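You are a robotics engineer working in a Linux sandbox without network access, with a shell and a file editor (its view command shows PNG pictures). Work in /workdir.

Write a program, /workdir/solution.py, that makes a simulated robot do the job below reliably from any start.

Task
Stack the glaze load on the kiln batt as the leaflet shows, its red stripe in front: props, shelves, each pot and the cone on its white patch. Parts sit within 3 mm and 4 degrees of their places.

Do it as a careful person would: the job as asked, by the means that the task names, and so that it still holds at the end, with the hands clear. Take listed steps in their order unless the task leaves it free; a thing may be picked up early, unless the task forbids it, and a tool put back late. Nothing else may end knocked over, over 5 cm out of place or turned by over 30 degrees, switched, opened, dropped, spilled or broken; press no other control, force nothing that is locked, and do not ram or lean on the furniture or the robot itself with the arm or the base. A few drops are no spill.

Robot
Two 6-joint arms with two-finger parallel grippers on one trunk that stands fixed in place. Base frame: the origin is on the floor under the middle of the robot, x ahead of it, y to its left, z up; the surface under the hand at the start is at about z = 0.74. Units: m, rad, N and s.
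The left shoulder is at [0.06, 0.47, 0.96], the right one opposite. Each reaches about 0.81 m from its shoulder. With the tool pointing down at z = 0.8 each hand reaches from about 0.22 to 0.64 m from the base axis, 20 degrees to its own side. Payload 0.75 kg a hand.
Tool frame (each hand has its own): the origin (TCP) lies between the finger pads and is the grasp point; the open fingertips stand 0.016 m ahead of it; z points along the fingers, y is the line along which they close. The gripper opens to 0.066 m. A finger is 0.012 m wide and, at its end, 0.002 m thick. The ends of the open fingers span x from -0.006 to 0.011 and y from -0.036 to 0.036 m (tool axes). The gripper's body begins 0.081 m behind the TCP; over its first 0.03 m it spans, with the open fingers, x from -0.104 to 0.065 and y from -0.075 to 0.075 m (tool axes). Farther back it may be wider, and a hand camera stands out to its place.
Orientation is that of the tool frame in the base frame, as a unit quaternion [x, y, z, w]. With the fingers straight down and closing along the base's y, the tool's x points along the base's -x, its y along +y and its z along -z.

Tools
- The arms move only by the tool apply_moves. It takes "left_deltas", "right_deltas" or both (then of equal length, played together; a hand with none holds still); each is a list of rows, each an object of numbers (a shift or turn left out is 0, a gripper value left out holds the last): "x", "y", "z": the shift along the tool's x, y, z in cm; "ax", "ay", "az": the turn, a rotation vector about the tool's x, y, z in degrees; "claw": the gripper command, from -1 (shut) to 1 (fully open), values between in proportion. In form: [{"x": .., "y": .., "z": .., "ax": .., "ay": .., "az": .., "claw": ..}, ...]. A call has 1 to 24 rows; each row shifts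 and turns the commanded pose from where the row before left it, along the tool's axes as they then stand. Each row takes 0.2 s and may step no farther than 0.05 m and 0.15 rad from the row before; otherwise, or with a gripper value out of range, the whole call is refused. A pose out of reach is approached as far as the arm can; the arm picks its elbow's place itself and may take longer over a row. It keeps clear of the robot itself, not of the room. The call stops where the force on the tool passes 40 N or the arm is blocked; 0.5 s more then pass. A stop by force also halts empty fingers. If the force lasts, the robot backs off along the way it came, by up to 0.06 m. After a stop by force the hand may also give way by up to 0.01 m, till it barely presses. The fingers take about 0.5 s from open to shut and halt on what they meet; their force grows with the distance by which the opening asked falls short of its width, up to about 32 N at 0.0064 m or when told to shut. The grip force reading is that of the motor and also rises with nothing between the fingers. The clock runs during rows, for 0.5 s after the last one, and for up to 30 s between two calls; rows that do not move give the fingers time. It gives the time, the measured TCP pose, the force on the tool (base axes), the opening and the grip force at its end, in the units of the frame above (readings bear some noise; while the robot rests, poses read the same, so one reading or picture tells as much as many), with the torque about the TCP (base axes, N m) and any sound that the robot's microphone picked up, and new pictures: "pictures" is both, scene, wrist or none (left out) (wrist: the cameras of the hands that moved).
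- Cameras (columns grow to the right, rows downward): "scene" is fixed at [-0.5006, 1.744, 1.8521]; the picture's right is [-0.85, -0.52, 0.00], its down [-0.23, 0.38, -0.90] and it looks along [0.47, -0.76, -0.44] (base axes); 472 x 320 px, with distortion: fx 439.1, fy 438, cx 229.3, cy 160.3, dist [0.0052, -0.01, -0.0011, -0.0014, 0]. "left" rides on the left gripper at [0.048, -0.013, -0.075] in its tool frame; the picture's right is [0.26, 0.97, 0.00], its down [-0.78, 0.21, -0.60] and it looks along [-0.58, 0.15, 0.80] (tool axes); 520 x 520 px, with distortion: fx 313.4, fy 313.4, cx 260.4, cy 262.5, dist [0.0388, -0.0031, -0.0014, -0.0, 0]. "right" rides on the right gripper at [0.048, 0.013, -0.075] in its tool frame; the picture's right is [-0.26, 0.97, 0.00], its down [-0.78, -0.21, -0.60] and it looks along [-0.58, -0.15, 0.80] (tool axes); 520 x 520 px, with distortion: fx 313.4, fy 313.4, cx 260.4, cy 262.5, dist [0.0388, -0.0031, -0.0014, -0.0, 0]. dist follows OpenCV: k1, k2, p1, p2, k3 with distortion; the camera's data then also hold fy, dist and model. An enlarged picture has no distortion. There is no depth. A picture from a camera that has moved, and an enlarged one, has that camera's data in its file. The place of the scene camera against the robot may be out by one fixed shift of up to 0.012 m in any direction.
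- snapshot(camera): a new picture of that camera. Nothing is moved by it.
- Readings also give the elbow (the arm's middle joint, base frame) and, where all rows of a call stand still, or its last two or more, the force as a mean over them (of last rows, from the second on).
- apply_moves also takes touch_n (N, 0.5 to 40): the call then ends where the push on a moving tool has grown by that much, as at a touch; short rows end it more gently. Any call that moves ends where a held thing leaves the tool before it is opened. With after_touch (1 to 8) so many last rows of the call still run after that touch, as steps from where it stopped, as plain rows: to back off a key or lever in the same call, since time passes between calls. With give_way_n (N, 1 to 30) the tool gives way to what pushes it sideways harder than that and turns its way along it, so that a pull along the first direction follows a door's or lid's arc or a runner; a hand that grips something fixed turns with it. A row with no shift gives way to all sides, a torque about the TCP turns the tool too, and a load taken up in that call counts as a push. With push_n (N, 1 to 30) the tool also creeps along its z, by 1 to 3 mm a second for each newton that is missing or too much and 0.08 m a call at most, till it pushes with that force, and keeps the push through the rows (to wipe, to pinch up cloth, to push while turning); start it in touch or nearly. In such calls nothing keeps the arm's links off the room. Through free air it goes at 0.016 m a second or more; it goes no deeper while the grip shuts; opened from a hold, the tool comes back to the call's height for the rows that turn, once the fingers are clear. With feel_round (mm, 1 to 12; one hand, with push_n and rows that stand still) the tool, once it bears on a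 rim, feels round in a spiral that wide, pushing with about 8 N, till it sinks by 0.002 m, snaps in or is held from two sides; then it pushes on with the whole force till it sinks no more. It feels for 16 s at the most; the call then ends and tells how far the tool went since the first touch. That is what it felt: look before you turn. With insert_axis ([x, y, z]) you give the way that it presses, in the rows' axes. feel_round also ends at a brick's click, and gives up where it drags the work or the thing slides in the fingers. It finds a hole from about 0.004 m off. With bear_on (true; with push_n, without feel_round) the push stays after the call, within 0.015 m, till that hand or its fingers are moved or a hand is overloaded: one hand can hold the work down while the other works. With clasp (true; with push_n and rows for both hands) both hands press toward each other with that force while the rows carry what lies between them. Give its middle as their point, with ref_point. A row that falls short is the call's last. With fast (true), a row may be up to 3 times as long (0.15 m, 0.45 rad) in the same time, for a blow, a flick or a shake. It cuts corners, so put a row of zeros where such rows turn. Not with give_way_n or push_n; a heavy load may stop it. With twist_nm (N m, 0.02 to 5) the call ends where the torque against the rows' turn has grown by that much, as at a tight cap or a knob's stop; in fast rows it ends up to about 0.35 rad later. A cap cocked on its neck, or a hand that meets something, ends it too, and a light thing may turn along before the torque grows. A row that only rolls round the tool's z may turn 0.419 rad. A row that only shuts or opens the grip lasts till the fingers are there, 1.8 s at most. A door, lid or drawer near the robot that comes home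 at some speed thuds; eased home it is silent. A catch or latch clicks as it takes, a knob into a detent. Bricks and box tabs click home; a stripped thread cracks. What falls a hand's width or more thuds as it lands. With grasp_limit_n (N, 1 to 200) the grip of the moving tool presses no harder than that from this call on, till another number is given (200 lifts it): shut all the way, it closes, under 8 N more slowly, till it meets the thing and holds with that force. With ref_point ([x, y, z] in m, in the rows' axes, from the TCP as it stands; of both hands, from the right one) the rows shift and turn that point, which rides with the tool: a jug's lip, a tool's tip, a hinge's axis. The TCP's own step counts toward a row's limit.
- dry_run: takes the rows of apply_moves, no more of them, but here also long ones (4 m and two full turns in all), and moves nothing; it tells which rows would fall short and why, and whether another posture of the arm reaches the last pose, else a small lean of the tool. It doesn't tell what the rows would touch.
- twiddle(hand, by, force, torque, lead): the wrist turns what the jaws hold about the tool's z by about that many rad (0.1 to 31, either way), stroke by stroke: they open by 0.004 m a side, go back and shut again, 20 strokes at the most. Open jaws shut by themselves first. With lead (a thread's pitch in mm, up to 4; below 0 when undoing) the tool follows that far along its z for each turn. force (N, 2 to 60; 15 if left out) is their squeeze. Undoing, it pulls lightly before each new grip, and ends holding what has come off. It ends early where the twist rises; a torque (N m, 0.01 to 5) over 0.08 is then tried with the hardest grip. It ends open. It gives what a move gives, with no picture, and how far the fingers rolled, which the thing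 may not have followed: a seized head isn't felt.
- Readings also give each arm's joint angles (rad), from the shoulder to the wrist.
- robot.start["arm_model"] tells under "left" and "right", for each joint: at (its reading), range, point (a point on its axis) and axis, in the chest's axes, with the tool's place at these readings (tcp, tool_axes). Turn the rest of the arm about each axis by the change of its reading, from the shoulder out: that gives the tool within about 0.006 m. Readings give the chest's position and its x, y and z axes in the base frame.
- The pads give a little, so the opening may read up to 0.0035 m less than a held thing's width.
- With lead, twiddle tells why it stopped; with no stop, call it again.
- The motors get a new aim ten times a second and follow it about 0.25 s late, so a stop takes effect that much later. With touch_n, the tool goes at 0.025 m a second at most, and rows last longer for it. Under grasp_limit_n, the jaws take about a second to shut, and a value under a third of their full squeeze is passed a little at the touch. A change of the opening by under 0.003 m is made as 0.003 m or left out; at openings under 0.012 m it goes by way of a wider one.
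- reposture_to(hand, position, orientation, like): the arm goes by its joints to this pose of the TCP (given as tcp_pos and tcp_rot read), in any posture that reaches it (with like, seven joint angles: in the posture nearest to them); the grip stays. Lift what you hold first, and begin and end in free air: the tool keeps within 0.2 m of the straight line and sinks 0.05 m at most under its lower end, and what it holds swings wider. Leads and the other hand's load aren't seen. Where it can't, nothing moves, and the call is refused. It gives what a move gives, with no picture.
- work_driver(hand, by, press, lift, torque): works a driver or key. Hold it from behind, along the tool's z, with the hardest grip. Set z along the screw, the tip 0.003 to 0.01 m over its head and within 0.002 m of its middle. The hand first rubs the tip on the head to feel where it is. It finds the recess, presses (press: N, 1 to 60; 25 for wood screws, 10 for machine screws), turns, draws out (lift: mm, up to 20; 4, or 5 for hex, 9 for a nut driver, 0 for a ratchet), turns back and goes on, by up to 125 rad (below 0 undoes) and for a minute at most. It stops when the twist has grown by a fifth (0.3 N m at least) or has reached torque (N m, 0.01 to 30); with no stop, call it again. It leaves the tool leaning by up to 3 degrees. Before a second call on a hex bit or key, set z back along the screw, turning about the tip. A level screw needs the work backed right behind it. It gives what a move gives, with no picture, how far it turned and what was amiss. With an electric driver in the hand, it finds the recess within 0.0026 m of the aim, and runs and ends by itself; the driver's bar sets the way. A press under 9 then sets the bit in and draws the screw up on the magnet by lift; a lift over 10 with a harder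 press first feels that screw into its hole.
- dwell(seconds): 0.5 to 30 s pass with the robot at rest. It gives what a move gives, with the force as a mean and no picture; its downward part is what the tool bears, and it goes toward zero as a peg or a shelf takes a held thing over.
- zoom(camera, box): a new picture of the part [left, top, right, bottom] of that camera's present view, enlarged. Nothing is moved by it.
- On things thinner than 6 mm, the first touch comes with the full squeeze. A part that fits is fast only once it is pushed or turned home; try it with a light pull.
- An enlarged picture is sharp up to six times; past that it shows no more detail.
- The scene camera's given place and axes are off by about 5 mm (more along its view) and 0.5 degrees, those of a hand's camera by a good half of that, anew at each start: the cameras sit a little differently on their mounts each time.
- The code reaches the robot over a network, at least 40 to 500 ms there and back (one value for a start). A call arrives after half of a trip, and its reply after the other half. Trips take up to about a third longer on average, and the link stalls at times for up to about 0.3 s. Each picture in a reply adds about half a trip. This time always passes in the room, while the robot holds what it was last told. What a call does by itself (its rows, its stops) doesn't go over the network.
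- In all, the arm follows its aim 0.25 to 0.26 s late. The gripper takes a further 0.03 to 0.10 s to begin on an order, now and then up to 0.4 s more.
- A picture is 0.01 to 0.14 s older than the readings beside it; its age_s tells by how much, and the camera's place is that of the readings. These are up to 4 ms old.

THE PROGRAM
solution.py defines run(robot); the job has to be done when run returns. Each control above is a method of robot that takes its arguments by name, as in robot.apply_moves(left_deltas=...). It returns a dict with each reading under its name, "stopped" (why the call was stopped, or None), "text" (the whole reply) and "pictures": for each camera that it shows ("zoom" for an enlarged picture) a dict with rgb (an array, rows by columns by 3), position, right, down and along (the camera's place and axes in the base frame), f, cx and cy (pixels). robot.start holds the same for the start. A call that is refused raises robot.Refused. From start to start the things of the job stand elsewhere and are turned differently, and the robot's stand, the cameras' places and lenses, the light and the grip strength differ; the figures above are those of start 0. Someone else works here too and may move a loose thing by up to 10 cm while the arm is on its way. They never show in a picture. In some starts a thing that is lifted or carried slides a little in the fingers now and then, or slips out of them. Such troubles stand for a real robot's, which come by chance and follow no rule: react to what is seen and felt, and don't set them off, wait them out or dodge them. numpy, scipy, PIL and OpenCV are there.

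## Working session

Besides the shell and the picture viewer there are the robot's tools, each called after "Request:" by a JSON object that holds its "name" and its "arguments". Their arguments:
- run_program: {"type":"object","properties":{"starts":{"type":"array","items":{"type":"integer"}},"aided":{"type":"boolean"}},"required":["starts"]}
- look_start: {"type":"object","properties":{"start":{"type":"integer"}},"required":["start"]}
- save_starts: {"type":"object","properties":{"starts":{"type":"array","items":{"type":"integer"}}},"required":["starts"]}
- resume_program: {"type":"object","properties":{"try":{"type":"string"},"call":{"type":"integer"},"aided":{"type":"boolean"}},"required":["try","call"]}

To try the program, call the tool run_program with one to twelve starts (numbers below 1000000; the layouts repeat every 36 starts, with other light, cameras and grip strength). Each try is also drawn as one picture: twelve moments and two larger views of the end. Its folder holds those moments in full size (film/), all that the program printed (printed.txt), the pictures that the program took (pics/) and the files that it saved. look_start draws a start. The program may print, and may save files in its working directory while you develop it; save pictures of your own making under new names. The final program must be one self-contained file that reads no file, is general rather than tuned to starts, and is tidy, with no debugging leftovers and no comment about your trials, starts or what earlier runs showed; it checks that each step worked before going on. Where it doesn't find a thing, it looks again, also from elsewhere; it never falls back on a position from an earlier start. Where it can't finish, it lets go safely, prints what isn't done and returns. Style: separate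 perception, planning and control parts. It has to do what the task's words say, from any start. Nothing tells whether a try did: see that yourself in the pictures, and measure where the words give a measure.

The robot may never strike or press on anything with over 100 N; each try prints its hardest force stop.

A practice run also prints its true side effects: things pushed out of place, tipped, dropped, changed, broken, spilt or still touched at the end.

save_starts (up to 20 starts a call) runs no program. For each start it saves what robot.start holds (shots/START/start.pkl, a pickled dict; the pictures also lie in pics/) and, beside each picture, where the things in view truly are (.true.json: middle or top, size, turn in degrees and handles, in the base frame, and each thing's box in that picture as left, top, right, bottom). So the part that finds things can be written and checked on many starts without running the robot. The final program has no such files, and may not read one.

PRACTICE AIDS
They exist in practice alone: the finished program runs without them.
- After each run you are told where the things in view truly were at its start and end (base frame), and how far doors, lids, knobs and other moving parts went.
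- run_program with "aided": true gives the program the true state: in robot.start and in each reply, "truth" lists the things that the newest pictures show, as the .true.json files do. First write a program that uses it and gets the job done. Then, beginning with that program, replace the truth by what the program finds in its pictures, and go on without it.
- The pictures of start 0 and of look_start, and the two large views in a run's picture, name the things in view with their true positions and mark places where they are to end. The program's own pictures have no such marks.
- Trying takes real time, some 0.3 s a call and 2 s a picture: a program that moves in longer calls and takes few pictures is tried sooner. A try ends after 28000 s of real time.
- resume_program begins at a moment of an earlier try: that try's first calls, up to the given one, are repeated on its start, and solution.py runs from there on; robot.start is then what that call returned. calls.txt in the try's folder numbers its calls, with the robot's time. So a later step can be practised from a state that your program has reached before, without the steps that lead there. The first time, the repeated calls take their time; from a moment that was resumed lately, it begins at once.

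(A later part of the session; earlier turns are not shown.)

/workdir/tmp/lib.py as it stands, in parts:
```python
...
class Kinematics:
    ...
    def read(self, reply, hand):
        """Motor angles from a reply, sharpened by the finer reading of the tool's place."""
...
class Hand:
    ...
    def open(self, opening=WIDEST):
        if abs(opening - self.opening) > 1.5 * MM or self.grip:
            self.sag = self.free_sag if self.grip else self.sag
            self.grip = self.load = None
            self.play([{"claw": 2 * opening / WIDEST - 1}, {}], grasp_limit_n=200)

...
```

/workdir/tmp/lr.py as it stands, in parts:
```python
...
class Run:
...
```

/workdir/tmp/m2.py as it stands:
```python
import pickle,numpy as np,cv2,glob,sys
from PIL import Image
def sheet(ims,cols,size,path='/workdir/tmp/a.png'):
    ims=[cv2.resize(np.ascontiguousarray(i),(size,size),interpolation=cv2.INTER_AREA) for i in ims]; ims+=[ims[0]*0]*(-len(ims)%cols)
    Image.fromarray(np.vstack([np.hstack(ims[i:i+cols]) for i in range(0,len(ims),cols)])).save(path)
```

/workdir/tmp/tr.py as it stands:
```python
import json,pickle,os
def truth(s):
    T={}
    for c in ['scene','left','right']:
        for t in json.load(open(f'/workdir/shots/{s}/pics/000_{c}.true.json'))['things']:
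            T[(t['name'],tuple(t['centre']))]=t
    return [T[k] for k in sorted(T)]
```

```bash
cd /workdir; cat src/60_hand.py src/70_skills.py
```

```text
# ======================================================================================
# Control
# ======================================================================================

class Setback(Exception):
    """A step went wrong and has to be tried afresh."""


class Hand:
    """Moves one arm and its gripper.

    The joints are soft and have friction: each trails its command by an angle that depends on the
    way it last turned, and sags under a load. The commands lead by as much.
    """

    RISING = np.array([-0.1, -0.25, -0.55, -0.1, -0.2, -0.15]) * DEG
    FALLING = np.array([0.08, 1.4, 0.4, 0.1, 0.2, 0.15]) * DEG
    RESTING = (RISING + FALLING) / 2

    def __init__(self, robot, name, model):
        self.robot, self.name, self.model = robot, name, model
        self.note(robot.start)
        self.sag = self.free_sag = np.zeros(6)
        self.grip = self.load = self.source = None
        self.parked = False
        self.take_stock()

    def note(self, reply):
        self.reply = reply
        self.angles = self.model.kinematics.read(reply, self.name)
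        self.opening = reply[f"{self.name}_gripper_width"]
        self.support = reply[f"{self.name}_wrist_force"][2]

    @property
    def tool(self):
        return self.model.tool(self.angles)

    def take_stock(self):
        """Command the arm to stay where it is, so that its command is known."""
        self.command = self.angles - self.RESTING - self.sag
        tool = self.model.kinematics.forward(self.command)
        try:
            self.note(self.robot.reposture_to(hand=self.name, position=tool[:3, 3].tolist(),
                                              orientation=Rotation.from_matrix(tool[:3, :3]).as_quat().tolist(),
                                              like=list(self.reply[f"{self.name}_joint angles"])))
        except self.robot.Refused:
            pass

    def rows_to(self, command):
        """Rows that take the commanded posture to a new one, none of them too long."""
        for count in itertools.count(1):
            tools = [self.model.kinematics.forward(angles) for angles in np.linspace(self.command, command, count + 1)]
            steps = np.array([to_twist(inverse(first) @ second) for first, second in zip(tools, tools[1:])])
            if (np.linalg.norm(steps.reshape(-1, 2, 3), axis=2) < (0.048, 0.145)).all():
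                self.command = command
                return [dict(zip(("x", "y", "z", "ax", "ay", "az"), np.r_[step[:3] * 100, step[3:] / DEG].tolist()))
                        for step in steps]

    def play(self, rows, picture=False, **options):
        for first in range(0, len(rows), 24):
            pictures = "wrist" if picture and first + 24 >= len(rows) else "none"
            self.note(self.robot.apply_moves(**{f"{self.name}_deltas": rows[first:first + 24]},
                                             pictures=pictures, **options))
            stopped = self.reply["stopped"]
            if stopped or "out of reach" in self.reply["text"]:
                self.take_stock()
                raise Setback(f"the {self.name} arm stopped short: {stopped or 'out of reach'}")

    def follow(self, path, picture=False, learn=0.5):
        """Go through a list of postures. What the joints miss at the end counts, in part, as sag."""
        expected, driven, rows = self.angles, np.zeros(6, bool), []
        for goal in path:
            moving = np.abs(goal - expected) > 0.04 * DEG
            lag = np.where(moving, np.where(goal > expected, self.RISING, self.FALLING), self.RESTING)
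            expected = np.where(moving, goal, expected)
            rows += self.rows_to(np.where(driven & ~moving, self.command, expected - lag - self.sag))
            driven |= moving
        self.play(rows + [{}], picture)
        self.sag = (self.sag + learn * driven * (self.angles - expected)).clip(-2 * DEG, 2 * DEG)

    def miss(self, tool, point):
        """The shift and turn that would take a point that rides with the tool to its place at a tool pose."""
        rotation = Rotation.from_matrix(tool[:3, :3] @ self.tool[:3, :3].T)
        return np.r_[carry(tool, point) - carry(self.tool, point), rotation.as_rotvec()]

    def is_at(self, tool, point, across, upright):
        miss = self.miss(tool, point)
        return np.hypot(*miss[:2]) < across and abs(miss[2]) < upright and abs(miss[5]) < 0.8 * DEG

    def settle(self, tool, point, across, upright, tries):
        """Correct the tool's pose till a point that rides with it is this near to its place."""
        for _ in range(tries):
            if self.is_at(tool, point, across, upright):
                return
            here, miss = carry(self.tool, point), self.miss(tool, point)
            weights = 1 / np.array([0.3 * MM, 0.3 * MM, 0.7 * upright, 1 * DEG, 1 * DEG, 0.3 * DEG])
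            slopes = self.model.kinematics.jacobian(self.angles, here) * weights[:, None]
            reluctance = np.diag(1 / (np.array([0.15, 0.15, 0.1, 0.6, 0.6, 0.6]) * DEG) ** 2)
            self.follow([self.angles + np.linalg.solve(slopes.T @ slopes + reluctance, slopes.T @ (weights * miss))])

    def open(self, opening=WIDEST):
        if abs(opening - self.opening) > 1.5 * MM or self.grip:
            self.sag = self.free_sag if self.grip else self.sag
            self.grip = self.load = None
            self.play([{"claw": 2 * opening / WIDEST - 1}, {}], grasp_limit_n=200)

    def shut(self, grip):
        """Shut the fingers; True if they stop at about the width of the grip."""
        self.grip, self.free_sag = grip, self.sag
        self.play([{"claw": -1}, {}], grasp_limit_n=grip.force)
        return -6 * MM < self.opening - grip.width * MM < 3 * MM

    @property
    def empty(self):
        return not self.grip or self.opening < 0.3 * self.grip.width * MM

    @property
    def grasp(self):
        """How the load is held now."""
        return Grasp(self.grip, inverse(self.load.pose))

    def relax(self):
        """Take the strain out of the joints, so that they stay put when the fingers open."""
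        self.play(self.rows_to(self.angles - self.RESTING - self.sag))

    def pause(self):
        """Stand still and take a picture."""
        self.play([{}], picture=True)


class Skills:
    """Looking, taking, setting down and dragging, each checked as it goes."""

    # Tool poses that show the left half of the table: x, y, z, heading and lean in degrees.
    SURVEY = [(0.26, 0.08, 1.0, -25, -8), (0.44, 0.19, 0.98, -20, 3), (0.29, 0.32, 0.98, -10, -8),
              (0.45, 0.42, 0.98, -10, 0), (0.32, 0.52, 0.98, -5, -8)]
    # Each survey differs from the last, so that it shows what that one missed.
    SURVEY_SHIFTS = [(0, 0, 0, 0, 0), (0.03, -0.06, -0.02, -20, 5), (0.06, -0.03, -0.03, 25, 0)]

    def __init__(self, robot, things):
        self.belief = Belief(robot.start, things)
        self.eyes, self.planner = Eyes(self.belief), Planner(self.belief)
        self.hands = {name: Hand(robot, name, self.belief.arms[name]) for name in HANDS}
        self.survey_shifts = itertools.cycle(self.SURVEY_SHIFTS)

    # ---- moving

    def park(self, hand):
        if not hand.parked:
            side = 1 if hand.name == "left" else -1
            hand.follow(self.route(hand, pose((0.29, 0.55 * side, 1.02), tool_rotation(0.1 * side))))
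            hand.parked = True

    def route(self, hand, tool):
        path = self.planner.route(hand.name, hand.angles, tool, hand.opening, hand.load)
        if path is None:
            raise Setback(f"there is no clear way for the {hand.name} hand")
        return path

    def travel(self, hand, tool, picture=False):
        """Go anywhere, over all things and with the other hand out of the way."""
        for other in self.hands.values():
            if other is not hand:
                self.park(other)
        hand.parked = False
        hand.follow(self.route(hand, tool), picture)

    def move(self, hand, tool, picture=False, learn=0.5, step=0.012):
        """Go a short, straight way."""
        path = self.planner.line(hand.name, hand.tool, tool, step)
        if path is None:
            raise Setback(f"the {hand.name} hand can't reach there")
        hand.follow(path, picture, learn)

    # ---- looking

    def view(self, hand):
        """The picture that the hand's last move ended with."""
        view = View(hand.reply["pictures"][hand.name], hand.name, hand.angles, hand.opening)
        view.wood = self.eyes.wood.get(hand.name)
        return view

    def observe(self, hand):
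        """Bring the belief up to date from the hand's picture."""
        view = self.view(hand)
        if hand.load:
            self.check_load(hand, view)
        self.eyes.track_all(view)

    def survey(self):
        views, stations = [], np.add(self.SURVEY, next(self.survey_shifts))
        for hand, side, offset in ((self.hands["right"], -1, 0.03), (self.hands["left"], 1, 0.0)):
            hand.open()
            for x, y, z, heading, lean in stations[::-1 if hand.parked else 1]:
                tool = pose((x, side * y + offset, z), tool_rotation(side * heading * DEG, lean * DEG))
                self.travel(hand, tool, True)
                views.append(self.view(hand))
        return views

    def look_at(self, hand, point, distance, swing=0.0, lean=-12 * DEG):
        tool = self.planner.viewpoint(hand.name, point, distance, swing, lean)
        if tool is None:
            return None
        hand.open()
        self.travel(hand, tool, True)
        return self.view(hand)

    def hand_for(self, point):
        """The hand that is out already, if it is near enough to a place; else the nearest."""
        for hand in self.hands.values():
            if not hand.parked and self.planner.bearing(hand.name, point)[1] < 0.62:
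                return hand
        return self.hands[self.planner.nearest_hand(point)]

    def look_round(self, point, without=(), distance=0.2):
        """Close views of a place from two sides."""
        hand, views = self.hand_for(point), []
        for swing, lean in ((-40 * DEG, -10 * DEG), (40 * DEG, 8 * DEG)):
            view = self.look_at(hand, point, distance, swing, lean)
            if view:
                self.eyes.track_all(view, without)
                views.append(view)
        return views

    def search(self, things, views, hint=None):
        """Find things of one kind in some views, with closer looks where they leave a doubt."""
        if things[0].shape is SHELF:
            for shelf in things:
                self.eyes.find_shelf(shelf, views)
            return
        for point in self.eyes.find_round(things, views, hint)[:1 + len(things)]:
            missing = [thing for thing in things if thing.pose is None]
            close = self.look_round(point) if missing else []
            if close:
                self.eyes.find_round(missing, close, point)

    def locate(self, thing, stacked=False):
        """Look afresh at a thing, and search for it if it has gone."""
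        if thing.pose is not None:
            point = carry(thing.pose, thing.shape.middle)
            views = self.look_round(point, [thing], 0.25 if thing.shape is SHELF else 0.2)
            if stacked and self.eyes.examine(thing, views):
                return
            thing.pose = None
            if views:
                self.search([thing], views, point)
        if thing.pose is None:
            self.search([thing], self.survey())
        if thing.pose is None:
            raise Setback(f"the {thing.name} is nowhere to be seen")

    def sight(self, batt):
        """Find the batt afresh."""
        self.belief.put(batt, batt.pose, spread_of(batt.pose, (0.03, 0.03, 0.005), 4 * DEG, 25 * DEG))
        point = carry(batt.pose, BATT.middle)
        hand, sighted = self.hand_for(point), 0
        for swing, distance in ((-20, 0.27), (30, 0.27), (0, 0.36), (-50, 0.33)):
            view = self.look_at(hand, point, distance, swing * DEG)
            if view and self.eyes.sight_batt(batt, view):
                self.eyes.track_all(view, [batt])
                point, sighted = carry(batt.pose, BATT.middle), sighted + 1
            if sighted == 2:
                return
        if not sighted and not any(self.eyes.sight_batt(batt, view) for view in self.survey()):
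            batt.unseen = UNSEEN_LIMIT
            raise Setback("the batt is nowhere to be seen")

    # ---- taking

    def reach_for(self, hand, thing, grasp):
        """Bring the open fingers round a thing, looking at it on the way."""
        def approach(clearance):
            tool = thing.pose @ grasp.tool
            top = carry(thing.pose, thing.shape.skin)[:, 2].max()
            return backed(tool, (top + clearance - carry(tool, TIP_CORNERS)[:, 2].min()) / -tool[2, 2])

        thing.mishaps.append(thing.pose @ grasp.tool)
        hand.open(self.planner.opening_over(thing, grasp.grip, approach(0.008)))
        for clearance, go in ((0.035, self.travel), (0.008, self.move)):
            go(hand, approach(clearance), True)
            view = self.view(hand)
            self.eyes.track_all(view, [thing])
            self.belief.jostle(thing, 1 * MM)
            if not self.eyes.track(view, thing) and (thing.unseen or thing.shape is not BATT):
                raise Setback(f"the {thing.name} isn't where it was")
        tool = thing.pose @ grasp.tool
        hand.open(self.planner.opening_at(thing, grasp.grip, tool))
        self.move(hand, backed(tool, 0.006), step=0.008)
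        hand.settle(backed(tool, 0.006), PAD, 3.5 * MM, 4 * MM, 1)
        if np.linalg.norm((hand.tool - backed(tool, 0.006))[:3, 3]) > 7 * MM:
            raise Setback(f"something is in the way to the {thing.name}")
        self.move(hand, tool, learn=0, step=0.004)
        hand.settle(tool, PAD, 1.6 * MM, 1.0 * MM if grasp.grip.depth < 5 else 2.5 * MM, 3)

    def grip(self, hand, thing, grasp):
        self.reach_for(hand, thing, grasp)
        if not hand.shut(grasp.grip):
            raise Setback(f"the fingers missed the {thing.name}")

    def take(self, hand, thing, grasp):
        self.grip(hand, thing, grasp)
        hand.load, hand.source = thing, thing.pose
        # Shutting centres the thing between the fingers, but leaves it where it is along them.
        miss = to_twist(inverse(hand.tool) @ thing.pose @ grasp.tool)
        held, pivot = from_twist(miss * (1, 0, 1, 0, 1, 0)) @ inverse(grasp.tool), carry(grasp.tool, PAD)
        self.belief.put(thing, held, spread_of(held, (1 * MM, 0.4 * MM, 1 * MM), 1.5 * DEG, 2 * DEG, pivot), hand.name)
        self.belief.change_load(hand.name, 1.0)
        width = hand.opening
        self.move(hand, shifted(hand.tool, UP * 0.035), True, step=0.007)
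        self.observe(hand)
        slide = np.linalg.norm(carry(inverse(thing.pose), PAD) - carry(inverse(held), PAD))
        if slide > 0.7 * grasp.grip.depth * MM + 2 * MM or abs(hand.opening - width) > 1.2 * MM:
            raise Setback(f"the {thing.name} has slid in the fingers")

    def check_load(self, hand, view):
        """Measure how the thing sits in the fingers; it may have slid since the last look."""
        thing = hand.load
        if hand.empty:
            raise Setback(f"the {thing.name} has slipped out")
        pivot = carry(inverse(thing.pose), PAD)
        for shift, tilt, reaches, good in ((0.5 * MM, 0.7 * DEG, (6, 4, 3, 2, 2), 0.5),
                                           (5 * MM, 8 * DEG, (24, 16, 10, 6, 4, 3, 2), 0.42)):
            self.belief.loosen(thing, spread_of(thing.pose, (shift, 0.1 * MM, shift), tilt, tilt / 2, pivot))
            if self.eyes.track(view, thing, reaches, good):
                return
        raise Setback(f"the {thing.name} sits in the fingers in an unknown way")

    # ---- setting down

    def press_down(self, hand, goal, force):
        """Lower the load toward its goal till it is borne with about this force. Gives its height then."""
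        def height():
            return (hand.tool @ hand.load.pose - goal)[2, 3]

        stiffness = (0.5 / self.planner.bearing(hand.name, goal[:3, 3])[1]) ** 2
        step = np.clip(3.5 * MM / stiffness, 1.5 * MM, 4 * MM)
        for aim in np.arange(height() - step, -25 * MM, -step):
            self.move(hand, shifted(goal, UP * aim) @ inverse(hand.load.pose), learn=0, step=0.003)
            if hand.support > force or height() - aim > 8 * MM / stiffness + 2 * MM:
                break
        return height()

    def hover(self, hand, goal, height):
        """The tool's pose that holds the load at a height over its goal."""
        return shifted(goal(), UP * height) @ inverse(hand.load.pose)

    def come_over(self, hand, goal, height, bearers):
        """Bring the load to a height over its goal, and see that what is to bear it is still there."""
        self.travel(hand, self.hover(hand, goal, height + 0.018), True)
        self.observe(hand)
        self.move(hand, self.hover(hand, goal, height + 0.005), True, step=0.006)
        self.observe(hand)
        for thing in bearers:
            if thing.unseen >= 2:
                thing.unseen = UNSEEN_LIMIT
                raise Setback(f"the {thing.name} isn't where it was")

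    def line_up(self, hand, goal, height, within, rounds):
        """Correct the hovering load till a fresh picture shows it this near to the spot over its goal."""
        for _ in range(rounds):
            hand.settle(self.hover(hand, goal, height), hand.load.pose[:3, 3], within, 1 * MM, 8)
            hand.pause()
            self.observe(hand)
            within *= 1.1
            if hand.is_at(self.hover(hand, goal, height), hand.load.pose[:3, 3], within + 0.1 * MM, 1.4 * MM):
                return

    def set_in_place(self, hand, goal, bearers):
        """Put the load at a place in the stack. The goal is a function that gives its pose as now believed.

        Pressing makes the soft arm creep aside. So only what pegs guide is pressed home; the rest is let go
        just clear of its seat.
        """
        thing, height = hand.load, HOVERS[hand.load.shape]
        self.come_over(hand, goal, height, bearers)
        if thing.shape not in (PROP, SHELF):
            self.line_up(hand, goal, height, 0.5 * MM, 7)
            self.let_go(hand, goal())
            return
        for _ in range(6):
            self.line_up(hand, goal, height, 1.0 * MM, 2)
            if self.press_down(hand, goal(), 7) < PEG_HEIGHT * MM / 2:
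                hand.relax()
                self.let_go(hand, goal())
                return
            self.move(hand, shifted(hand.tool, UP * 0.008), step=0.004)
        raise Setback(f"the {thing.name} won't go over its pegs")

    @staticmethod
    def is_over(hand, goal):
        """Is the load over a goal, and turned about like it?"""
        miss = hand.tool @ hand.load.pose - goal
        return np.linalg.norm(miss[:2, 3]) < 0.025 and np.linalg.norm(miss[:3, :3]) < 0.5

    def set_down(self, hand, goal):
        """Put the load down where a few millimetres don't matter."""
        thing = hand.load
        if not self.is_over(hand, goal):
            self.travel(hand, shifted(goal, UP * 0.02) @ inverse(thing.pose))
        self.press_down(hand, goal, 4)
        hand.relax()
        self.let_go(hand, goal)
        thing.unseen = UNSEEN_LIMIT

    def let_go(self, hand, goal):
        """Open the fingers and draw them off. The thing is expected to settle as it would at the goal."""
        thing, placed = hand.load, hand.tool @ hand.load.pose
        settled = pose((*placed[:2, 3], goal[2, 3]), goal[:3, :3])
        opening = self.planner.opening_at(thing, hand.grip, hand.tool)
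        self.belief.change_load(hand.name, 0.01)
        self.belief.put(thing, settled, spread_of(settled, (2 * MM, 2 * MM, 1 * MM), 0.7 * DEG, 3 * DEG))
        hand.open(opening)
        self.draw_off(hand)

    def draw_off(self, hand):
        """Back off along the fingers till their tips are over the things round them."""
        tool = hand.tool
        rise = self.planner.top_near(tool[:3, 3]) + 0.012 - carry(tool, TIP_CORNERS)[:, 2].min()
        self.move(hand, backed(tool, max(rise, 0.02) / max(-tool[2, 2], 0.5)), step=0.007)

    # ---- dragging

    def pull_batt(self, batt, hold, tools):
        """Grip a peg of the batt and take it through some tool poses."""
        hand = self.hands[hold.hand]
        self.grip(hand, batt, hold.grasp)
        batt.unseen = UNSEEN_LIMIT
        for tool in [*tools, tools[-1]]:
            self.move(hand, tool, learn=0.6, step=0.008)
        hand.sag = hand.free_sag
        hand.relax()
        hand.open(PEG_GRIP.openings[-1])
        batt.pose = hold.goal
        batt.mishaps.clear()
        self.draw_off(hand)

    def draw_shelf(self, shelf, hand, tools):
        """Press the fingertips on a shelf and slide it along."""
        hand.open()
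        self.travel(hand, shifted(tools[0], UP * 0.025), True)
        if not self.eyes.track(self.view(hand), shelf):
            raise Setback(f"the {shelf.name} isn't where it was")
        self.move(hand, shifted(tools[0], UP * 0.004), step=0.007)
        hand.follow([self.planner.posture(hand.name, shifted(tool, UP * -0.015)) for tool in tools[:1] * 3 + tools], learn=0)
        shelf.pose = shifted(shelf.pose, (tools[-1] - tools[0])[:3, 3])
        shelf.unseen = UNSEEN_LIMIT
        self.draw_off(hand)

    # ---- after a setback

    def free_hand(self, hand, reserved):
        """Leave the hand empty, open and clear of all things."""
        thing = hand.load
        if thing and not hand.empty:
            self.put_by(hand, reserved)
            return
        if thing:
            below = self.belief.rested(thing, flat_pose(*hand.tool[:3, 3]))
            self.belief.put(thing, below, upright_guess(below).spread)
            self.belief.change_load(hand.name, 0.01)
            thing.unseen = UNSEEN_LIMIT
        if hand.grip:
            hand.sag = hand.free_sag
            hand.relax()
            hand.open(min(WIDEST, hand.opening + 0.012))
        if not self.planner.free(self.planner.obstacles(), hand.tool, hand.opening, None):
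            self.draw_off(hand)

    def put_by(self, hand, reserved):
        """Set the load down where it came from if it is still over that; else at a spare place, if there is one."""
        thing, goal = hand.load, hand.source
        if not self.is_over(hand, goal):
            plans = [self.planner.placing(hand.name, thing, hand.grasp, pose(spot), False, self.planner.obstacles())
                     for _, spot in self.planner.spare_places(hand.name, thing, hand.tool[:3, 3], reserved)]
            goal = next((plan.goal for plan in plans if plan.hand), goal)
        self.set_down(hand, goal)
```

```bash
cd /workdir; cat src/80_job.py; cat tmp/dev.py; cat tmp/sum.sh; cat tmp/lr.py; cat tmp/ed.py; ls runs; df -h /workdir | tail -1
```

```text
class Job:
    """The leaflet's steps in their order. Before each one it puts right what has come to be wrong."""

    MOST_ACTIONS, MOST_SETBACKS = 160, 30

    def __init__(self, robot):
        self.leaflet = Leaflet()
        self.batt, self.places = self.leaflet.batt, self.leaflet.places
        self.skills = Skills(robot, self.leaflet.things)
        self.belief, self.eyes, self.planner = self.skills.belief, self.skills.eyes, self.skills.planner
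        self.hands = self.skills.hands
        self.haulage = None
        self.sited = False

    def carry_out(self):
        """Work till all is done or nothing more helps; gives the last setback in that case."""
        setbacks = []
        for _ in range(self.MOST_ACTIONS):
            try:
                self.free_hands(setbacks)
                if self.advance():
                    return None
            except Setback as setback:
                setbacks.append(setback)
                if len(setbacks) == self.MOST_SETBACKS:
                    break
        return setbacks[-1] if setbacks else "the parts didn't come near enough to their places"

    def free_hands(self, setbacks):
        for hand in self.hands.values():
            if setbacks and not hand.parked:
                self.skills.free_hand(hand, self.reserved())

    def advance(self):
        """Do the next thing that is due; True when nothing is left."""
        filled = [place for place in self.places if place.thing]
        due = next((place for place in self.places if not place.thing), None)
        in_the_way = [place for place in filled if not self.sited or due and place.covers(due)]
        doubtful = self.doubtful()
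        if not self.haulage:
            self.get_bearings()
        elif doubtful:
            self.look_again(doubtful[0])
        elif in_the_way:
            self.take_off(in_the_way[-1])
        elif not self.sited:
            self.haul()
        elif due:
            self.fill(due)
        else:
            self.inspect()
            return not self.doubtful()
        return False

    def doubtful(self):
        """The things that haven't shown where they were believed to be, or that have left their places."""
        lost = [thing for thing in self.belief.standing()
                if thing.unseen >= UNSEEN_LIMIT and not self.leaflet.shaded(thing)]
        return lost + [place.thing for place in self.places
                       if place.thing and self.leaflet.misfit(place, place.thing) > Leaflet.WORST]

    # ---- finding out how things stand

    def calibrate(self, hand):
        """Learn an arm's errors from views of the batt in different postures."""
        views = []
        for swing, lean, distance in ((0, -12, 0.3), (-50, 5, 0.26), (50, 5, 0.26), (0, 22, 0.27)):
            view = self.skills.look_at(hand, carry(self.batt.pose, BATT.middle), distance, swing * DEG, lean * DEG)
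            if view and self.eyes.sight_batt(self.batt, view):
                views.append(view)
        return views

    def get_bearings(self):
        """Calibrate both arms and find all things."""
        views = self.skills.survey()
        self.eyes.learn_wood(views)
        for view in views[::2]:
            self.eyes.calibrate_fingers(view)
        _, first = self.eyes.find_flat(self.batt, views)
        if first is None or not self.eyes.sight_batt(self.batt, first):
            raise Setback("the batt is nowhere to be seen")
        for name in HANDS:
            views += self.calibrate(self.hands[name])
        self.eyes.find_board(self.leaflet.board, views)
        self.haulage = Haulage(self.belief, self.leaflet.board, self.batt)
        for kind in self.leaflet.kinds:
            self.skills.search(kind, views)

    def look_again(self, thing):
        """Find a thing that may have moved. What stands on the batt is taken to have moved with it."""
        place = self.leaflet.place_of(thing)
        if thing is self.batt:
            before = thing.pose
            self.skills.sight(thing)
            self.sited = self.sited and self.haulage.arrived(self.haulage.state, 2.0)
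            for stacked in filter(self.leaflet.place_of, self.belief.standing()):
                stacked.pose = thing.pose @ inverse(before) @ stacked.pose
                self.belief.jostle(stacked, 2 * MM)
        elif place:
            place.thing = None
            self.skills.locate(thing, stacked=True)
            if self.leaflet.misfit(place, thing) < Leaflet.WORST:
                place.thing = thing
        else:
            self.skills.locate(thing)

    def inspect(self):
        """Look the stack over with both hands."""
        for place in self.places:
            if not self.leaflet.shaded(place.thing):
                self.belief.jostle(place.thing, 0.7 * MM)
        for hand in sorted(self.hands.values(), key=lambda hand: hand.parked):
            for swing, lean in ((-45, 0), (10, 25), (45, -5)):
                view = self.skills.look_at(hand, carry(self.batt.pose, UP * 0.08), 0.24, swing * DEG, lean * DEG)
                if view:
                    self.eyes.track_all(view)

    # ---- the batt

    def reserved(self):
        """Points of the ground that the stack needs."""
        return self.haulage.swept([]) if self.haulage else np.zeros((0, 3))

    def haul(self):
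        """One step of bringing the batt to its site."""
        if self.haulage.arrived(self.haulage.state):
            level = self.haulage.resting(self.haulage.state)
            self.belief.put(self.batt, level, upright_guess(level, 5 * MM, 3 * DEG).spread)
            for hand in sorted(self.hands.values(), key=lambda hand: hand.parked):
                self.calibrate(hand)
            self.sited = self.haulage.arrived(self.haulage.state, 1.3)
            return
        strokes, blockers = self.haulage.plan()
        if blockers:
            self.skills.locate(blockers[0])
            self.set_aside(blockers[0], self.haulage.swept(strokes))
            return
        hold = self.haulage.hold(self.planner, strokes[0]) if strokes else Transfer()
        if not hold.hand:
            self.batt.unseen = UNSEEN_LIMIT
            raise Setback("the batt can't be drawn within reach")
        self.skills.pull_batt(self.batt, hold, self.haulage.tools(strokes[0], hold.grasp))

    # ---- the load

    def set_aside(self, thing, reserved):
        """Bring a thing out of the way. Where the hand can't get at it, its neighbours make room."""
        berth = carry(thing.pose, thing.shape.middle) + np.vstack([spokes(12) * 0.05, spokes(20) * 0.1])
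        moved = self.try_setting_aside(thing, reserved)
        neighbours = [] if moved else self.leaflet.neighbours(thing)
        if neighbours and thing.shape is not SHELF and not self.planner.setting_aside(thing, reserved, neighbours).hand:
            neighbours = []
        for neighbour in neighbours:
            if not moved and self.try_setting_aside(neighbour, np.vstack([reserved, berth])):
                self.skills.locate(neighbour)
                moved = self.try_setting_aside(thing, reserved)
        if not moved:
            thing.unseen = UNSEEN_LIMIT
            raise Setback(f"the {thing.name} can't be taken where it is")

    def try_setting_aside(self, thing, reserved):
        """Bring a thing to where it stands upright and is easy to take, or a step nearer to that, if there is a way."""
        plan = self.planner.setting_aside(thing, reserved)
        drawing = self.planner.drawing(thing) if thing.shape is SHELF and not plan.hand else None
        if plan.hand:
            self.leaflet.vacate(thing)
            self.skills.take(self.hands[plan.hand], thing, plan.grasp)
            self.skills.set_down(self.hands[plan.hand], plan.goal)
            thing.mishaps.clear()
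        elif drawing:
            self.skills.draw_shelf(thing, self.hands[drawing[0]], drawing[1])
        return bool(plan.hand or drawing)

    def take_off(self, place):
        thing = place.thing
        self.skills.locate(thing, stacked=True)
        self.set_aside(thing, self.reserved())

    def fill(self, place):
        """Bring a thing to a place and see whether it sits there."""
        thing = self.leaflet.candidate(place)
        intruder = self.leaflet.intruder(place, thing)
        if intruder:
            self.skills.locate(intruder)
            self.set_aside(intruder, self.reserved())
            return
        if thing.pose is None or self.leaflet.misfit(place, thing) > 4:
            self.skills.locate(thing)
        if not self.leaflet.sits(place, thing):
            plan = self.planner.setting_home(thing, self.leaflet.goal(place))
            if not plan.hand:
                self.set_aside(thing, self.reserved())
                return
            self.bring_home(place, thing, plan)
            self.skills.locate(thing, stacked=True)
        if self.leaflet.sits(place, thing):
            place.thing = thing

    def bring_home(self, place, thing, plan):
        """Take a thing and set it in its place, turned as suits the way in which it has come to be held."""
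        hand, bearers = self.hands[plan.hand], self.leaflet.bearers(place) or [self.batt]
        self.skills.take(hand, thing, plan.grasp)
        self.jostle_stack(place)
        goal = self.leaflet.goal(place)
        plan = self.planner.placing(hand.name, thing, hand.grasp, goal, True, self.planner.obstacles())
        if not plan.hand:
            raise Setback(f"the {thing.name} is held the wrong way for its place")
        place.tries += 1
        self.skills.set_in_place(hand, lambda: self.leaflet.goal(place) @ inverse(goal) @ plan.goal, bearers)
        self.jostle_stack(place)
        thing.mishaps.clear()

    def jostle_stack(self, place):
        """Work at a place may have nudged the stack, most of all what bears that place."""
        for thing in [self.batt, *filter(self.leaflet.place_of, self.belief.standing())]:
            self.belief.jostle(thing, (0.6 if thing in self.leaflet.bearers(place) else 0.15) * MM)

    def stand_down(self):
        """Let go of all things and take both hands away."""
        for hand in self.hands.values():
            try:
                if not hand.parked:
                    self.skills.free_hand(hand, self.reserved())
                self.skills.park(hand)
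            except Setback as setback:
                print(f"The {hand.name} hand couldn't be parked: {setback}.")


def run(robot):
    job = Job(robot)
    trouble = job.carry_out()
    job.stand_down()
    if trouble:
        missing = ", ".join(place.stock[0].name for place in job.places if not place.thing)
        print(f"Not done, because {trouble}. Not in place: {missing or 'unknown'}.")
    else:
        print("The load is stacked.")

# ---------------- dev hooks
import pickle as _pk, time as _time, traceback as _tb
np.set_printoptions(suppress=True,linewidth=200,precision=1)
_D=dict(n=0,log=[],looks=[],truth={},t=0,f=None,calls=[])
def dlog(*a):
    if _D['f'] is None: _D['f']=open('dev.txt','w')
    print(f"[{_D['n']} {_D['t']:.0f}s]",*a,file=_D['f'],flush=True)
class Rec:
    def __init__(s,r): s.r=r; s.start=r.start; s.Refused=r.Refused; s.see(r.start)
    def see(s,r):
        _D['t']=r.get('t',_D['t'])
        if r.get('truth'): _D['truth']=r['truth']
        _D['calls'].append({k:({c:{a:b for a,b in p.items() if a!='rgb'} for c,p in v.items()} if k=='pictures' else v) for k,v in r.items()})
    def __getattr__(s,k):
        def f(**kw):
            _D['n']+=1
            try: r=getattr(s.r,k)(**kw)
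            except s.r.Refused as e: dlog('REFUSED',k,e); _D['calls'].append(('refused',str(e))); raise
            s.see(r)
            if r.get('stopped'): dlog('STOPPED',r['stopped'][:70])
            return r
        return f
def _wrap(cls,name,before=None,after=None):
    o=getattr(cls,name)
    def f(s,*a,**k):
        if before: before(s,*a,**k)
        r=o(s,*a,**k)
        if after: after(r,s,*a,**k)
        return r
    setattr(cls,name,f)
def _vi(r,s,*a,**k): s.n=_D['n']
_wrap(View,'__init__',after=_vi)
_om=Eyes.measure
def _ms(s,view,thing,*a,**k):
    X=None
    F=_om(s,view,thing,*a,**k); _D['looks'].append((view.n,view.hand,view.opening,thing.name,F.pose,round(F.share,2),round(F.expected),thing.holder,s.belief.arms[view.hand].mount)); _D['fit']=F; return F
Eyes.measure=_ms
def true_of(t):
    w=t.name.split()[-1]; c=carry(t.pose,t.shape.middle)
    C=[x for x in _D['truth'] if all(v in x['name'] for v in t.name.split()) and not(w=='pot' and 'lid' in x['name'])]
    return min(C,key=lambda x:np.linalg.norm(c-x['centre'])) if C else None
def where(t):
    if t.pose is None: return t.name+' ?'
    c=carry(t.pose,t.shape.middle); x=None if t.holder else true_of(t)
    return f"{t.name} {(c*1e3).round().astype(int)} tilt{tilt_of(t.pose)/DEG:.0f} yaw{yaw_of(t.pose)/DEG:.0f}"+(f" err{(c-x['centre'])*1e3} T{x['tilt']} Y{wrap(x['yaw']+90,360):.0f}" if x else '')
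_wrap(Eyes,'adopt',before=lambda s,t,g,v:_D.__setitem__('score',g.score))
_wrap(Job,'get_bearings',after=lambda r,s:[dlog('  found',where(t)) for t in s.leaflet.things])
_wrap(Setback,'__init__',before=lambda s,m:(dlog('SETBACK',m[:60]),dump()))
def _lean(g): return np.arctan2(np.hypot(*g[:2,2]),-g[2,2])*np.sign(-g[2,0]+1e-9)/DEG
_wrap(Skills,'reach_for',before=lambda s,h,t,g:dlog('reach',h.name,'lean%.0f w%.0f'%(_lean(g.tool),g.grip.width),where(t)),after=lambda r,s,h,t,g:dlog('  at grasp',(h.tool-t.pose@g.tool)[:3,3]*1e3,'share %.2f'%_D['fit'].share,'open %.1f'%(h.opening*1e3)))
_wrap(Hand,'shut',after=lambda r,s,f:dlog('  shut %.1f'%(s.opening*1e3),s.reply[s.name+'_grasp_force']))
def _cl(s,h,v): _D['p']=h.load.pose.copy()
def _cl2(r,s,h,v):
    d=to_twist(h.load.pose@inverse(_D['p']))
    if np.abs(d[:3]).max()>.0007 or np.abs(d[3:]).max()>DEG or _D['fit'].share<.55: dlog('  inhand',d[:3]*1e3,d[3:]/DEG,'share %.2f'%_D['fit'].share,'w %.1f'%(h.opening*1e3))
_wrap(Skills,'check_load',before=_cl,after=_cl2)
_wrap(Skills,'press_down',after=lambda r,s,h,*a,**k:dlog('  touch',(h.tool@h.load.pose-a[0])[:3,3]*1e3,h.reply[h.name+'_wrist_force']))
_wrap(Skills,'locate',after=lambda r,s,t,*a,**k:dlog('located %.2f'%_D['score'],where(t)))
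_wrap(Skills,'survey',before=lambda s:dlog('SURVEY'))
_wrap(Skills,'sight',after=lambda r,s,t,*a,**k:dlog('sighted',where(t)))
_wrap(Job,'look_again',before=lambda s,t:dlog('AGAIN',t.name,t.unseen))
_wrap(Job,'try_setting_aside',before=lambda s,t,r:dlog('ASIDE',t.name))
_wrap(Skills,'draw_shelf',before=lambda s,t,h,T:dlog('DRAW',h.name,(T[-1]-T[0])[:3,3]*1e3,'lean%.0f'%(np.arccos(-T[0][2,2])/DEG)))
_wrap(Skills,'pull_batt',before=lambda s,b,h,T:dlog('PULL to',h.goal[:3,3]*1e3,'%.0f'%(yaw_of(h.goal)/DEG)))
def _op(r,s,*a):
    if _D.pop('ld',None) is not None: dlog('  open moved',(s.tool-_D['rel'])[:3,3]*1e3)
_wrap(Hand,'open',before=lambda s,*a:_D.update(rel=s.tool,ld=s.load),after=_op)
_wrap(Hand,'relax',before=lambda s:_D.update(rel=s.tool),after=lambda r,s:np.abs(s.tool-_D['rel'])[:3,3].max()>.0015 and dlog('  relax moved',(s.tool-_D['rel'])[:3,3]*1e3))
_wrap(Skills,'line_up',before=lambda s,*a:_D.update(n0=_D['n']),after=lambda r,s,h,g,z,*a:dlog('  lined',(h.tool@h.load.pose-g())[:3,3]*1e3,'calls',_D['n']-_D['n0']))
_wrap(Job,'__init__',after=lambda r,s,*a:_D.update(job=s))
def dump():
    J=_D.get('job')
    if J: _pk.dump(dict(things=[(t.name,t.pose,t.holder,t.mishaps) for t in J.leaflet.things],places=[J.leaflet.things.index(p.thing) if p.thing else None for p in J.places],errors={h:J.belief.arms[h].errors for h in HANDS},cov=J.belief.covariance.astype(np.float32),wood=J.eyes.wood,hands={h:(x.angles,x.opening) for h,x in J.hands.items()}),open(f"state{_D['n']}.pkl",'wb'))
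def true_miss(J,place,t):
    b=true_of(J.batt); x=true_of(t)
    if not b or not x: return ''
    B=flat_pose(*b['centre'][:2],b['foot_top_z'][0],(b['yaw']+90)*DEG)
    m=carry(inverse(B),(*x['centre'][:2],x['foot_top_z'][0]))*1e3-place.spot
    return f"TRUE {m} T{x['tilt']} Y{wrap(x['yaw']-b['yaw'],360):.0f}"
def report(J,place,t):
    m=inverse(J.batt.pose@pose(np.array(place.spot)*MM))@t.pose
    return f"{t.name} {m[:3,3]*1e3} tilt{tilt_of(m)/DEG:.1f} yaw{yaw_of(m)/DEG:.1f} fit{J.leaflet.misfit(place,t):.2f} "+true_miss(J,place,t)
def _sits(r,s,place,t):
    if s.misfit(place,t)<5 and _D.get('ls')!=_D['n']: dlog('SITS' if r else 'OFF',report(_D['job'],place,t)); _D['ls']=_D['n']
_wrap(Leaflet,'sits',after=_sits)
def _insp(r,s):
    dlog('INSPECT')
    for p in s.places: dlog('   end',report(s,p,p.thing),p.thing.unseen)
_wrap(Job,'inspect',after=_insp)
def dev_end():
    _pk.dump((_D['calls'],_D['looks']),open('dev.pkl','wb')); dlog('cpu',_time.process_time())
_run=run
def run(robot):
    try: _run(Rec(robot))
    except Exception: dlog(_tb.format_exc()); print('CRASH')
    dev_end()
#!/bin/bash
# sum.sh RUN : troubles of each start
for d in /workdir/runs/$1_start*; do echo "== ${d##*start} $(tail -1 $d/dev.txt)"; grep -E "SETBACK|STOPPED|REFUSED|OFF|Traceback|Error" $d/dev.txt | sed -E 's/ [0-9]+s\]/]/; s/ yaw[-0-9.]+ fit/ fit/' | cut -c1-110 | awk '{k=$2 $3 $4 $5 $6; if(k!=p||$2=="OFF")print; p=k}' | head -${2:-12}; done
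from dbg import *
import glob,os
from PIL import Image
class Run:
    def __init__(s,run):
        s.dir=f'/workdir/runs/{run}'; s.C,s.L=pickle.load(open(s.dir+'/dev.pkl','rb'))
        s.S=dict(s.C[0]); s.K={h:Kinematics(s.S['arm_model'][h],np.array(s.S['chest position'])) for h in HANDS}
        files=[f for f in sorted(glob.glob(s.dir+'/pics/*.png'),key=lambda f:int(os.path.basename(f).split('_')[0])) if not os.path.basename(f).startswith('000')]
        idx=[i for i,c in enumerate(s.C) if i and isinstance(c,dict) and c.get('pictures')]
        s.file=dict(zip(idx,files)); s.idx=idx; s.wood={}
        if len(idx)!=len(files): print('pics',len(files),'calls',len(idx))
    def view(s,i):
        c=s.C[i]; h=next(iter(c['pictures'])); p=dict(c['pictures'][h]); p['rgb']=np.array(Image.open(s.file[i]).convert('RGB'))
        v=View(p,h,s.K[h].read(c,h),c[h+'_gripper_width']); v.n=i; v.wood=s.wood.get(h); return v
    def views(s,a,b): return [s.view(i) for i in s.idx if a<=i<=b and i in s.file]
    def truth(s,i):
        while not(isinstance(s.C[i],dict) and s.C[i].get('truth')): i-=1
        return s.C[i]['truth']
    def restore(s,n):
        D=pickle.load(open(f'{s.dir}/state{n}.pkl','rb')); Lf=Leaflet(); B=Belief(s.S,Lf.things)
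        for t,(_,p,h,m) in zip(Lf.things,D['things']): t.pose,t.holder,t.mishaps=p,h,m
        for pl,i in zip(Lf.places,D['places']): pl.thing=None if i is None else Lf.things[i]
        for h in HANDS: B.arms[h].errors=D['errors'][h]
        B.covariance=D['cov'].astype(float); E=Eyes(B); E.wood=s.wood=D['wood']; s.hands=D['hands']
        return Lf,B,E,Planner(B)
def edit(p,*pairs):
    p=p if p[0]=='/' else '/workdir/src/'+p; s=open(p).read()
    for pair in pairs:
        if len(pair)==2:
            assert s.count(pair[0])==1,(p,pair[0],s.count(pair[0])); s=s.replace(*pair)
        else:
            a=s.index(pair[0]); b=s.index(pair[1],a) if pair[1] else len(s); s=s[:a]+pair[2]+s[b:]
    open(p,'w').write(s)
002_start1
004_start0
005_start7
006_start7
007_start7
008_start14
008_start3
008_start7
009_start3
010_start11
010_start13
010_start22
010_start24
010_start30
010_start33
010_start4
010_start6
010_start8
010_start9
011_start7
012_start14
012_start3
012_start7
013_start10
013_start31
014_start0
014_start2
014_start7
015_start100
015_start102
015_start105
015_start76
015_start78
015_start80
015_start81
015_start83
015_start88
015_start91
015_start94
015_start96
016_start102
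016_start105
016_start114
016_start130
016_start136
016_start76
016_start81
016_start91
/dev/vda        252G  2.6G   79G   4% /
```

```bash
cd /workdir; cat tmp/dbg.py | head -60; cat > tmp/t20.py <<'E'
from lr import *
import re,glob
# batt looks during reach
for d in sorted(glob.glob('/workdir/runs/016_*')):
    R=Run(os.path.basename(d)); txt=open(d+'/dev.txt').read().splitlines()
    out=[]
    for l in txt:
        m=re.match(r'\[(\d+) .*reach \w+ lean\S+ w12 batt',l)
        if m:
            n=int(m.group(1)); L=[(x[0],x[5],x[6]) for x in R.L if x[3]=='batt' and n<x[0]<n+8]
            out.append(' '.join(f'{s:.2f}/{e}' for _,s,e in L))
    print(d[-9:],' | '.join(out))
E
cd tmp; python3 t20.py; grep -n -m14 -A0 "" /workdir/runs/016_start105/dev.txt >/dev/null; ls /workdir/runs/016_start105/*.pkl | head -5; ls /workdir/runs/016_start114/*.pkl /workdir/runs/016_start76/*.pkl
```

```text
import sys; sys.path.insert(0,'/workdir/tmp')
from lib import *
from m2 import sheet
import pickle,time
np.set_printoptions(suppress=True,linewidth=200,precision=2)
def given(p):
    R=Rotation.from_matrix(np.array([p['right'],p['down'],p['along']]).T).as_matrix(); return pose(p['position'],R)
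def overlay(f,placed,img=None,scale=1,reach=2,crop=None):
    im=cv2.resize(f.view.rgb,None,fx=scale,fy=scale,interpolation=cv2.INTER_CUBIC) if img is None else img
    pts,k,px,n=f.expected_edges(placed)
    if len(px):
        o,c=f.search(px,n,k,reach)
        for p,oo,cc in zip(px,o,c):
            cv2.circle(im,tuple((((p+.5)*scale-.5)*8).round().astype(int).tolist()),8,(0,255,0) if cc>.4 and abs(oo)<1.2 else (255,0,0),-1,shift=3)
    if crop and len(px):
        c=((px.min(0)+px.max(0))/2*scale).astype(int); r=int(np.ptp(px,axis=0).max()*scale*crop/2)+8
        im=cv2.copyMakeBorder(im,r,r,r,r,0)[c[1]:c[1]+2*r,c[0]:c[0]+2*r]
    return im
GL=dict(green='green',pink='pink',blue='blue',yellow='yellow',purple='purple',lid='purple',cone='orange')
SH=dict(cup=CUP,vase=VASE,lid=LID,pot=INK_POT,cone=CONE,prop=PROP,shelf=SHELF,batt=BATT,board=BOARD)
def shape_of(n): return [v for k,v in SH.items() if k in n][0]
def glaze_of(n): return ([v for k,v in GL.items() if k in n]+[None])[0]
from tr import truth
def load(s,run='010'):
    S,L,T=pickle.load(open(f'/workdir/runs/{run}_start{s}/log.pkl','rb'))
    K={h:Kinematics(S['arm_model'][h],np.array(S['chest position'])) for h in HANDS}
    V=[]
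    for h,tag,r in [(h,'start',S) for h in HANDS]+L:
        if h in r['pictures']: v=View(r['pictures'][h],h,K[h].read(r,h),r[h+'_gripper_width']); v.tag=tag; V.append(v)
    return S,V
def tpose(t): return flat_pose(*t['centre'][:2],t['foot_top_z'][0],(t['yaw']+90)*DEG)
_start102 0.82/77 0.78/65 | 0.77/68 0.83/60 | 0.84/116 0.86/113 | 0.88/29 0.81/20 | 0.78/31 0.77/21 | 0.81/31 0.79/22 | 0.91/78 0.85/61
_start105 0.88/53 0.82/35 | 0.88/23 0.85/21 | 0.86/126 0.90/113 | 0.86/46 0.86/42 | 0.86/26 0.76/19 | 0.75/29 0.75/19
_start114 0.84/89 0.84/81 | 0.81/70 0.77/56 | 0.74/68 0.76/57 | 0.77/105 0.80/97 | 0.84/39 0.82/24
_start130 0.80/68 0.76/59 | 0.81/51 0.80/40 | 0.85/81 0.77/61 | 0.79/116 0.81/112
_start136 0.81/67 0.75/58 | 0.88/49 0.81/40 | 0.89/93 0.88/81 | 0.83/116 0.84/113
6_start76 0.80/74 0.80/69 | 0.83/71 0.84/64 | 0.82/24 0.66/21 | 0.87/76 0.84/56 | 0.88/35 0.83/21
6_start81 0.87/78 0.83/61 | 0.84/80 0.80/66 | 0.85/37 0.77/24 | 0.79/44 0.78/42 | 0.02/41 0.07/31 | 0.04/77 0.06/34 0.02/102 0.05/32 | 0.06/34 0.02/102 0.05/32 0.03/29 | 0.02/102 0.05/32 0.03/29 | 0.05/32 0.03/29 0.05/76 | 0.03/29 0.05/76 0.05/132 0.87/135 | 0.05/76 0.05/132 0.87/135 0.74/23 | 0.74/23 0.71/13 | 0.76/56 0.78/55
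6_start91 0.82/97 0.86/92 | 0.83/66 0.77/51 | 0.81/74 0.79/61 | 0.87/34 0.76/21 | 0.82/46 0.81/40
/workdir/runs/016_start105/dev.pkl
/workdir/runs/016_start105/state255.pkl
/workdir/runs/016_start105/state344.pkl
/workdir/runs/016_start105/state347.pkl
/workdir/runs/016_start105/state351.pkl
/workdir/runs/016_start114/dev.pkl
/workdir/runs/016_start114/state282.pkl
/workdir/runs/016_start114/state287.pkl
/workdir/runs/016_start114/state297.pkl
/workdir/runs/016_start114/state370.pkl
/workdir/runs/016_start76/dev.pkl
/workdir/runs/016_start76/state508.pkl
/workdir/runs/016_start76/state516.pkl
```

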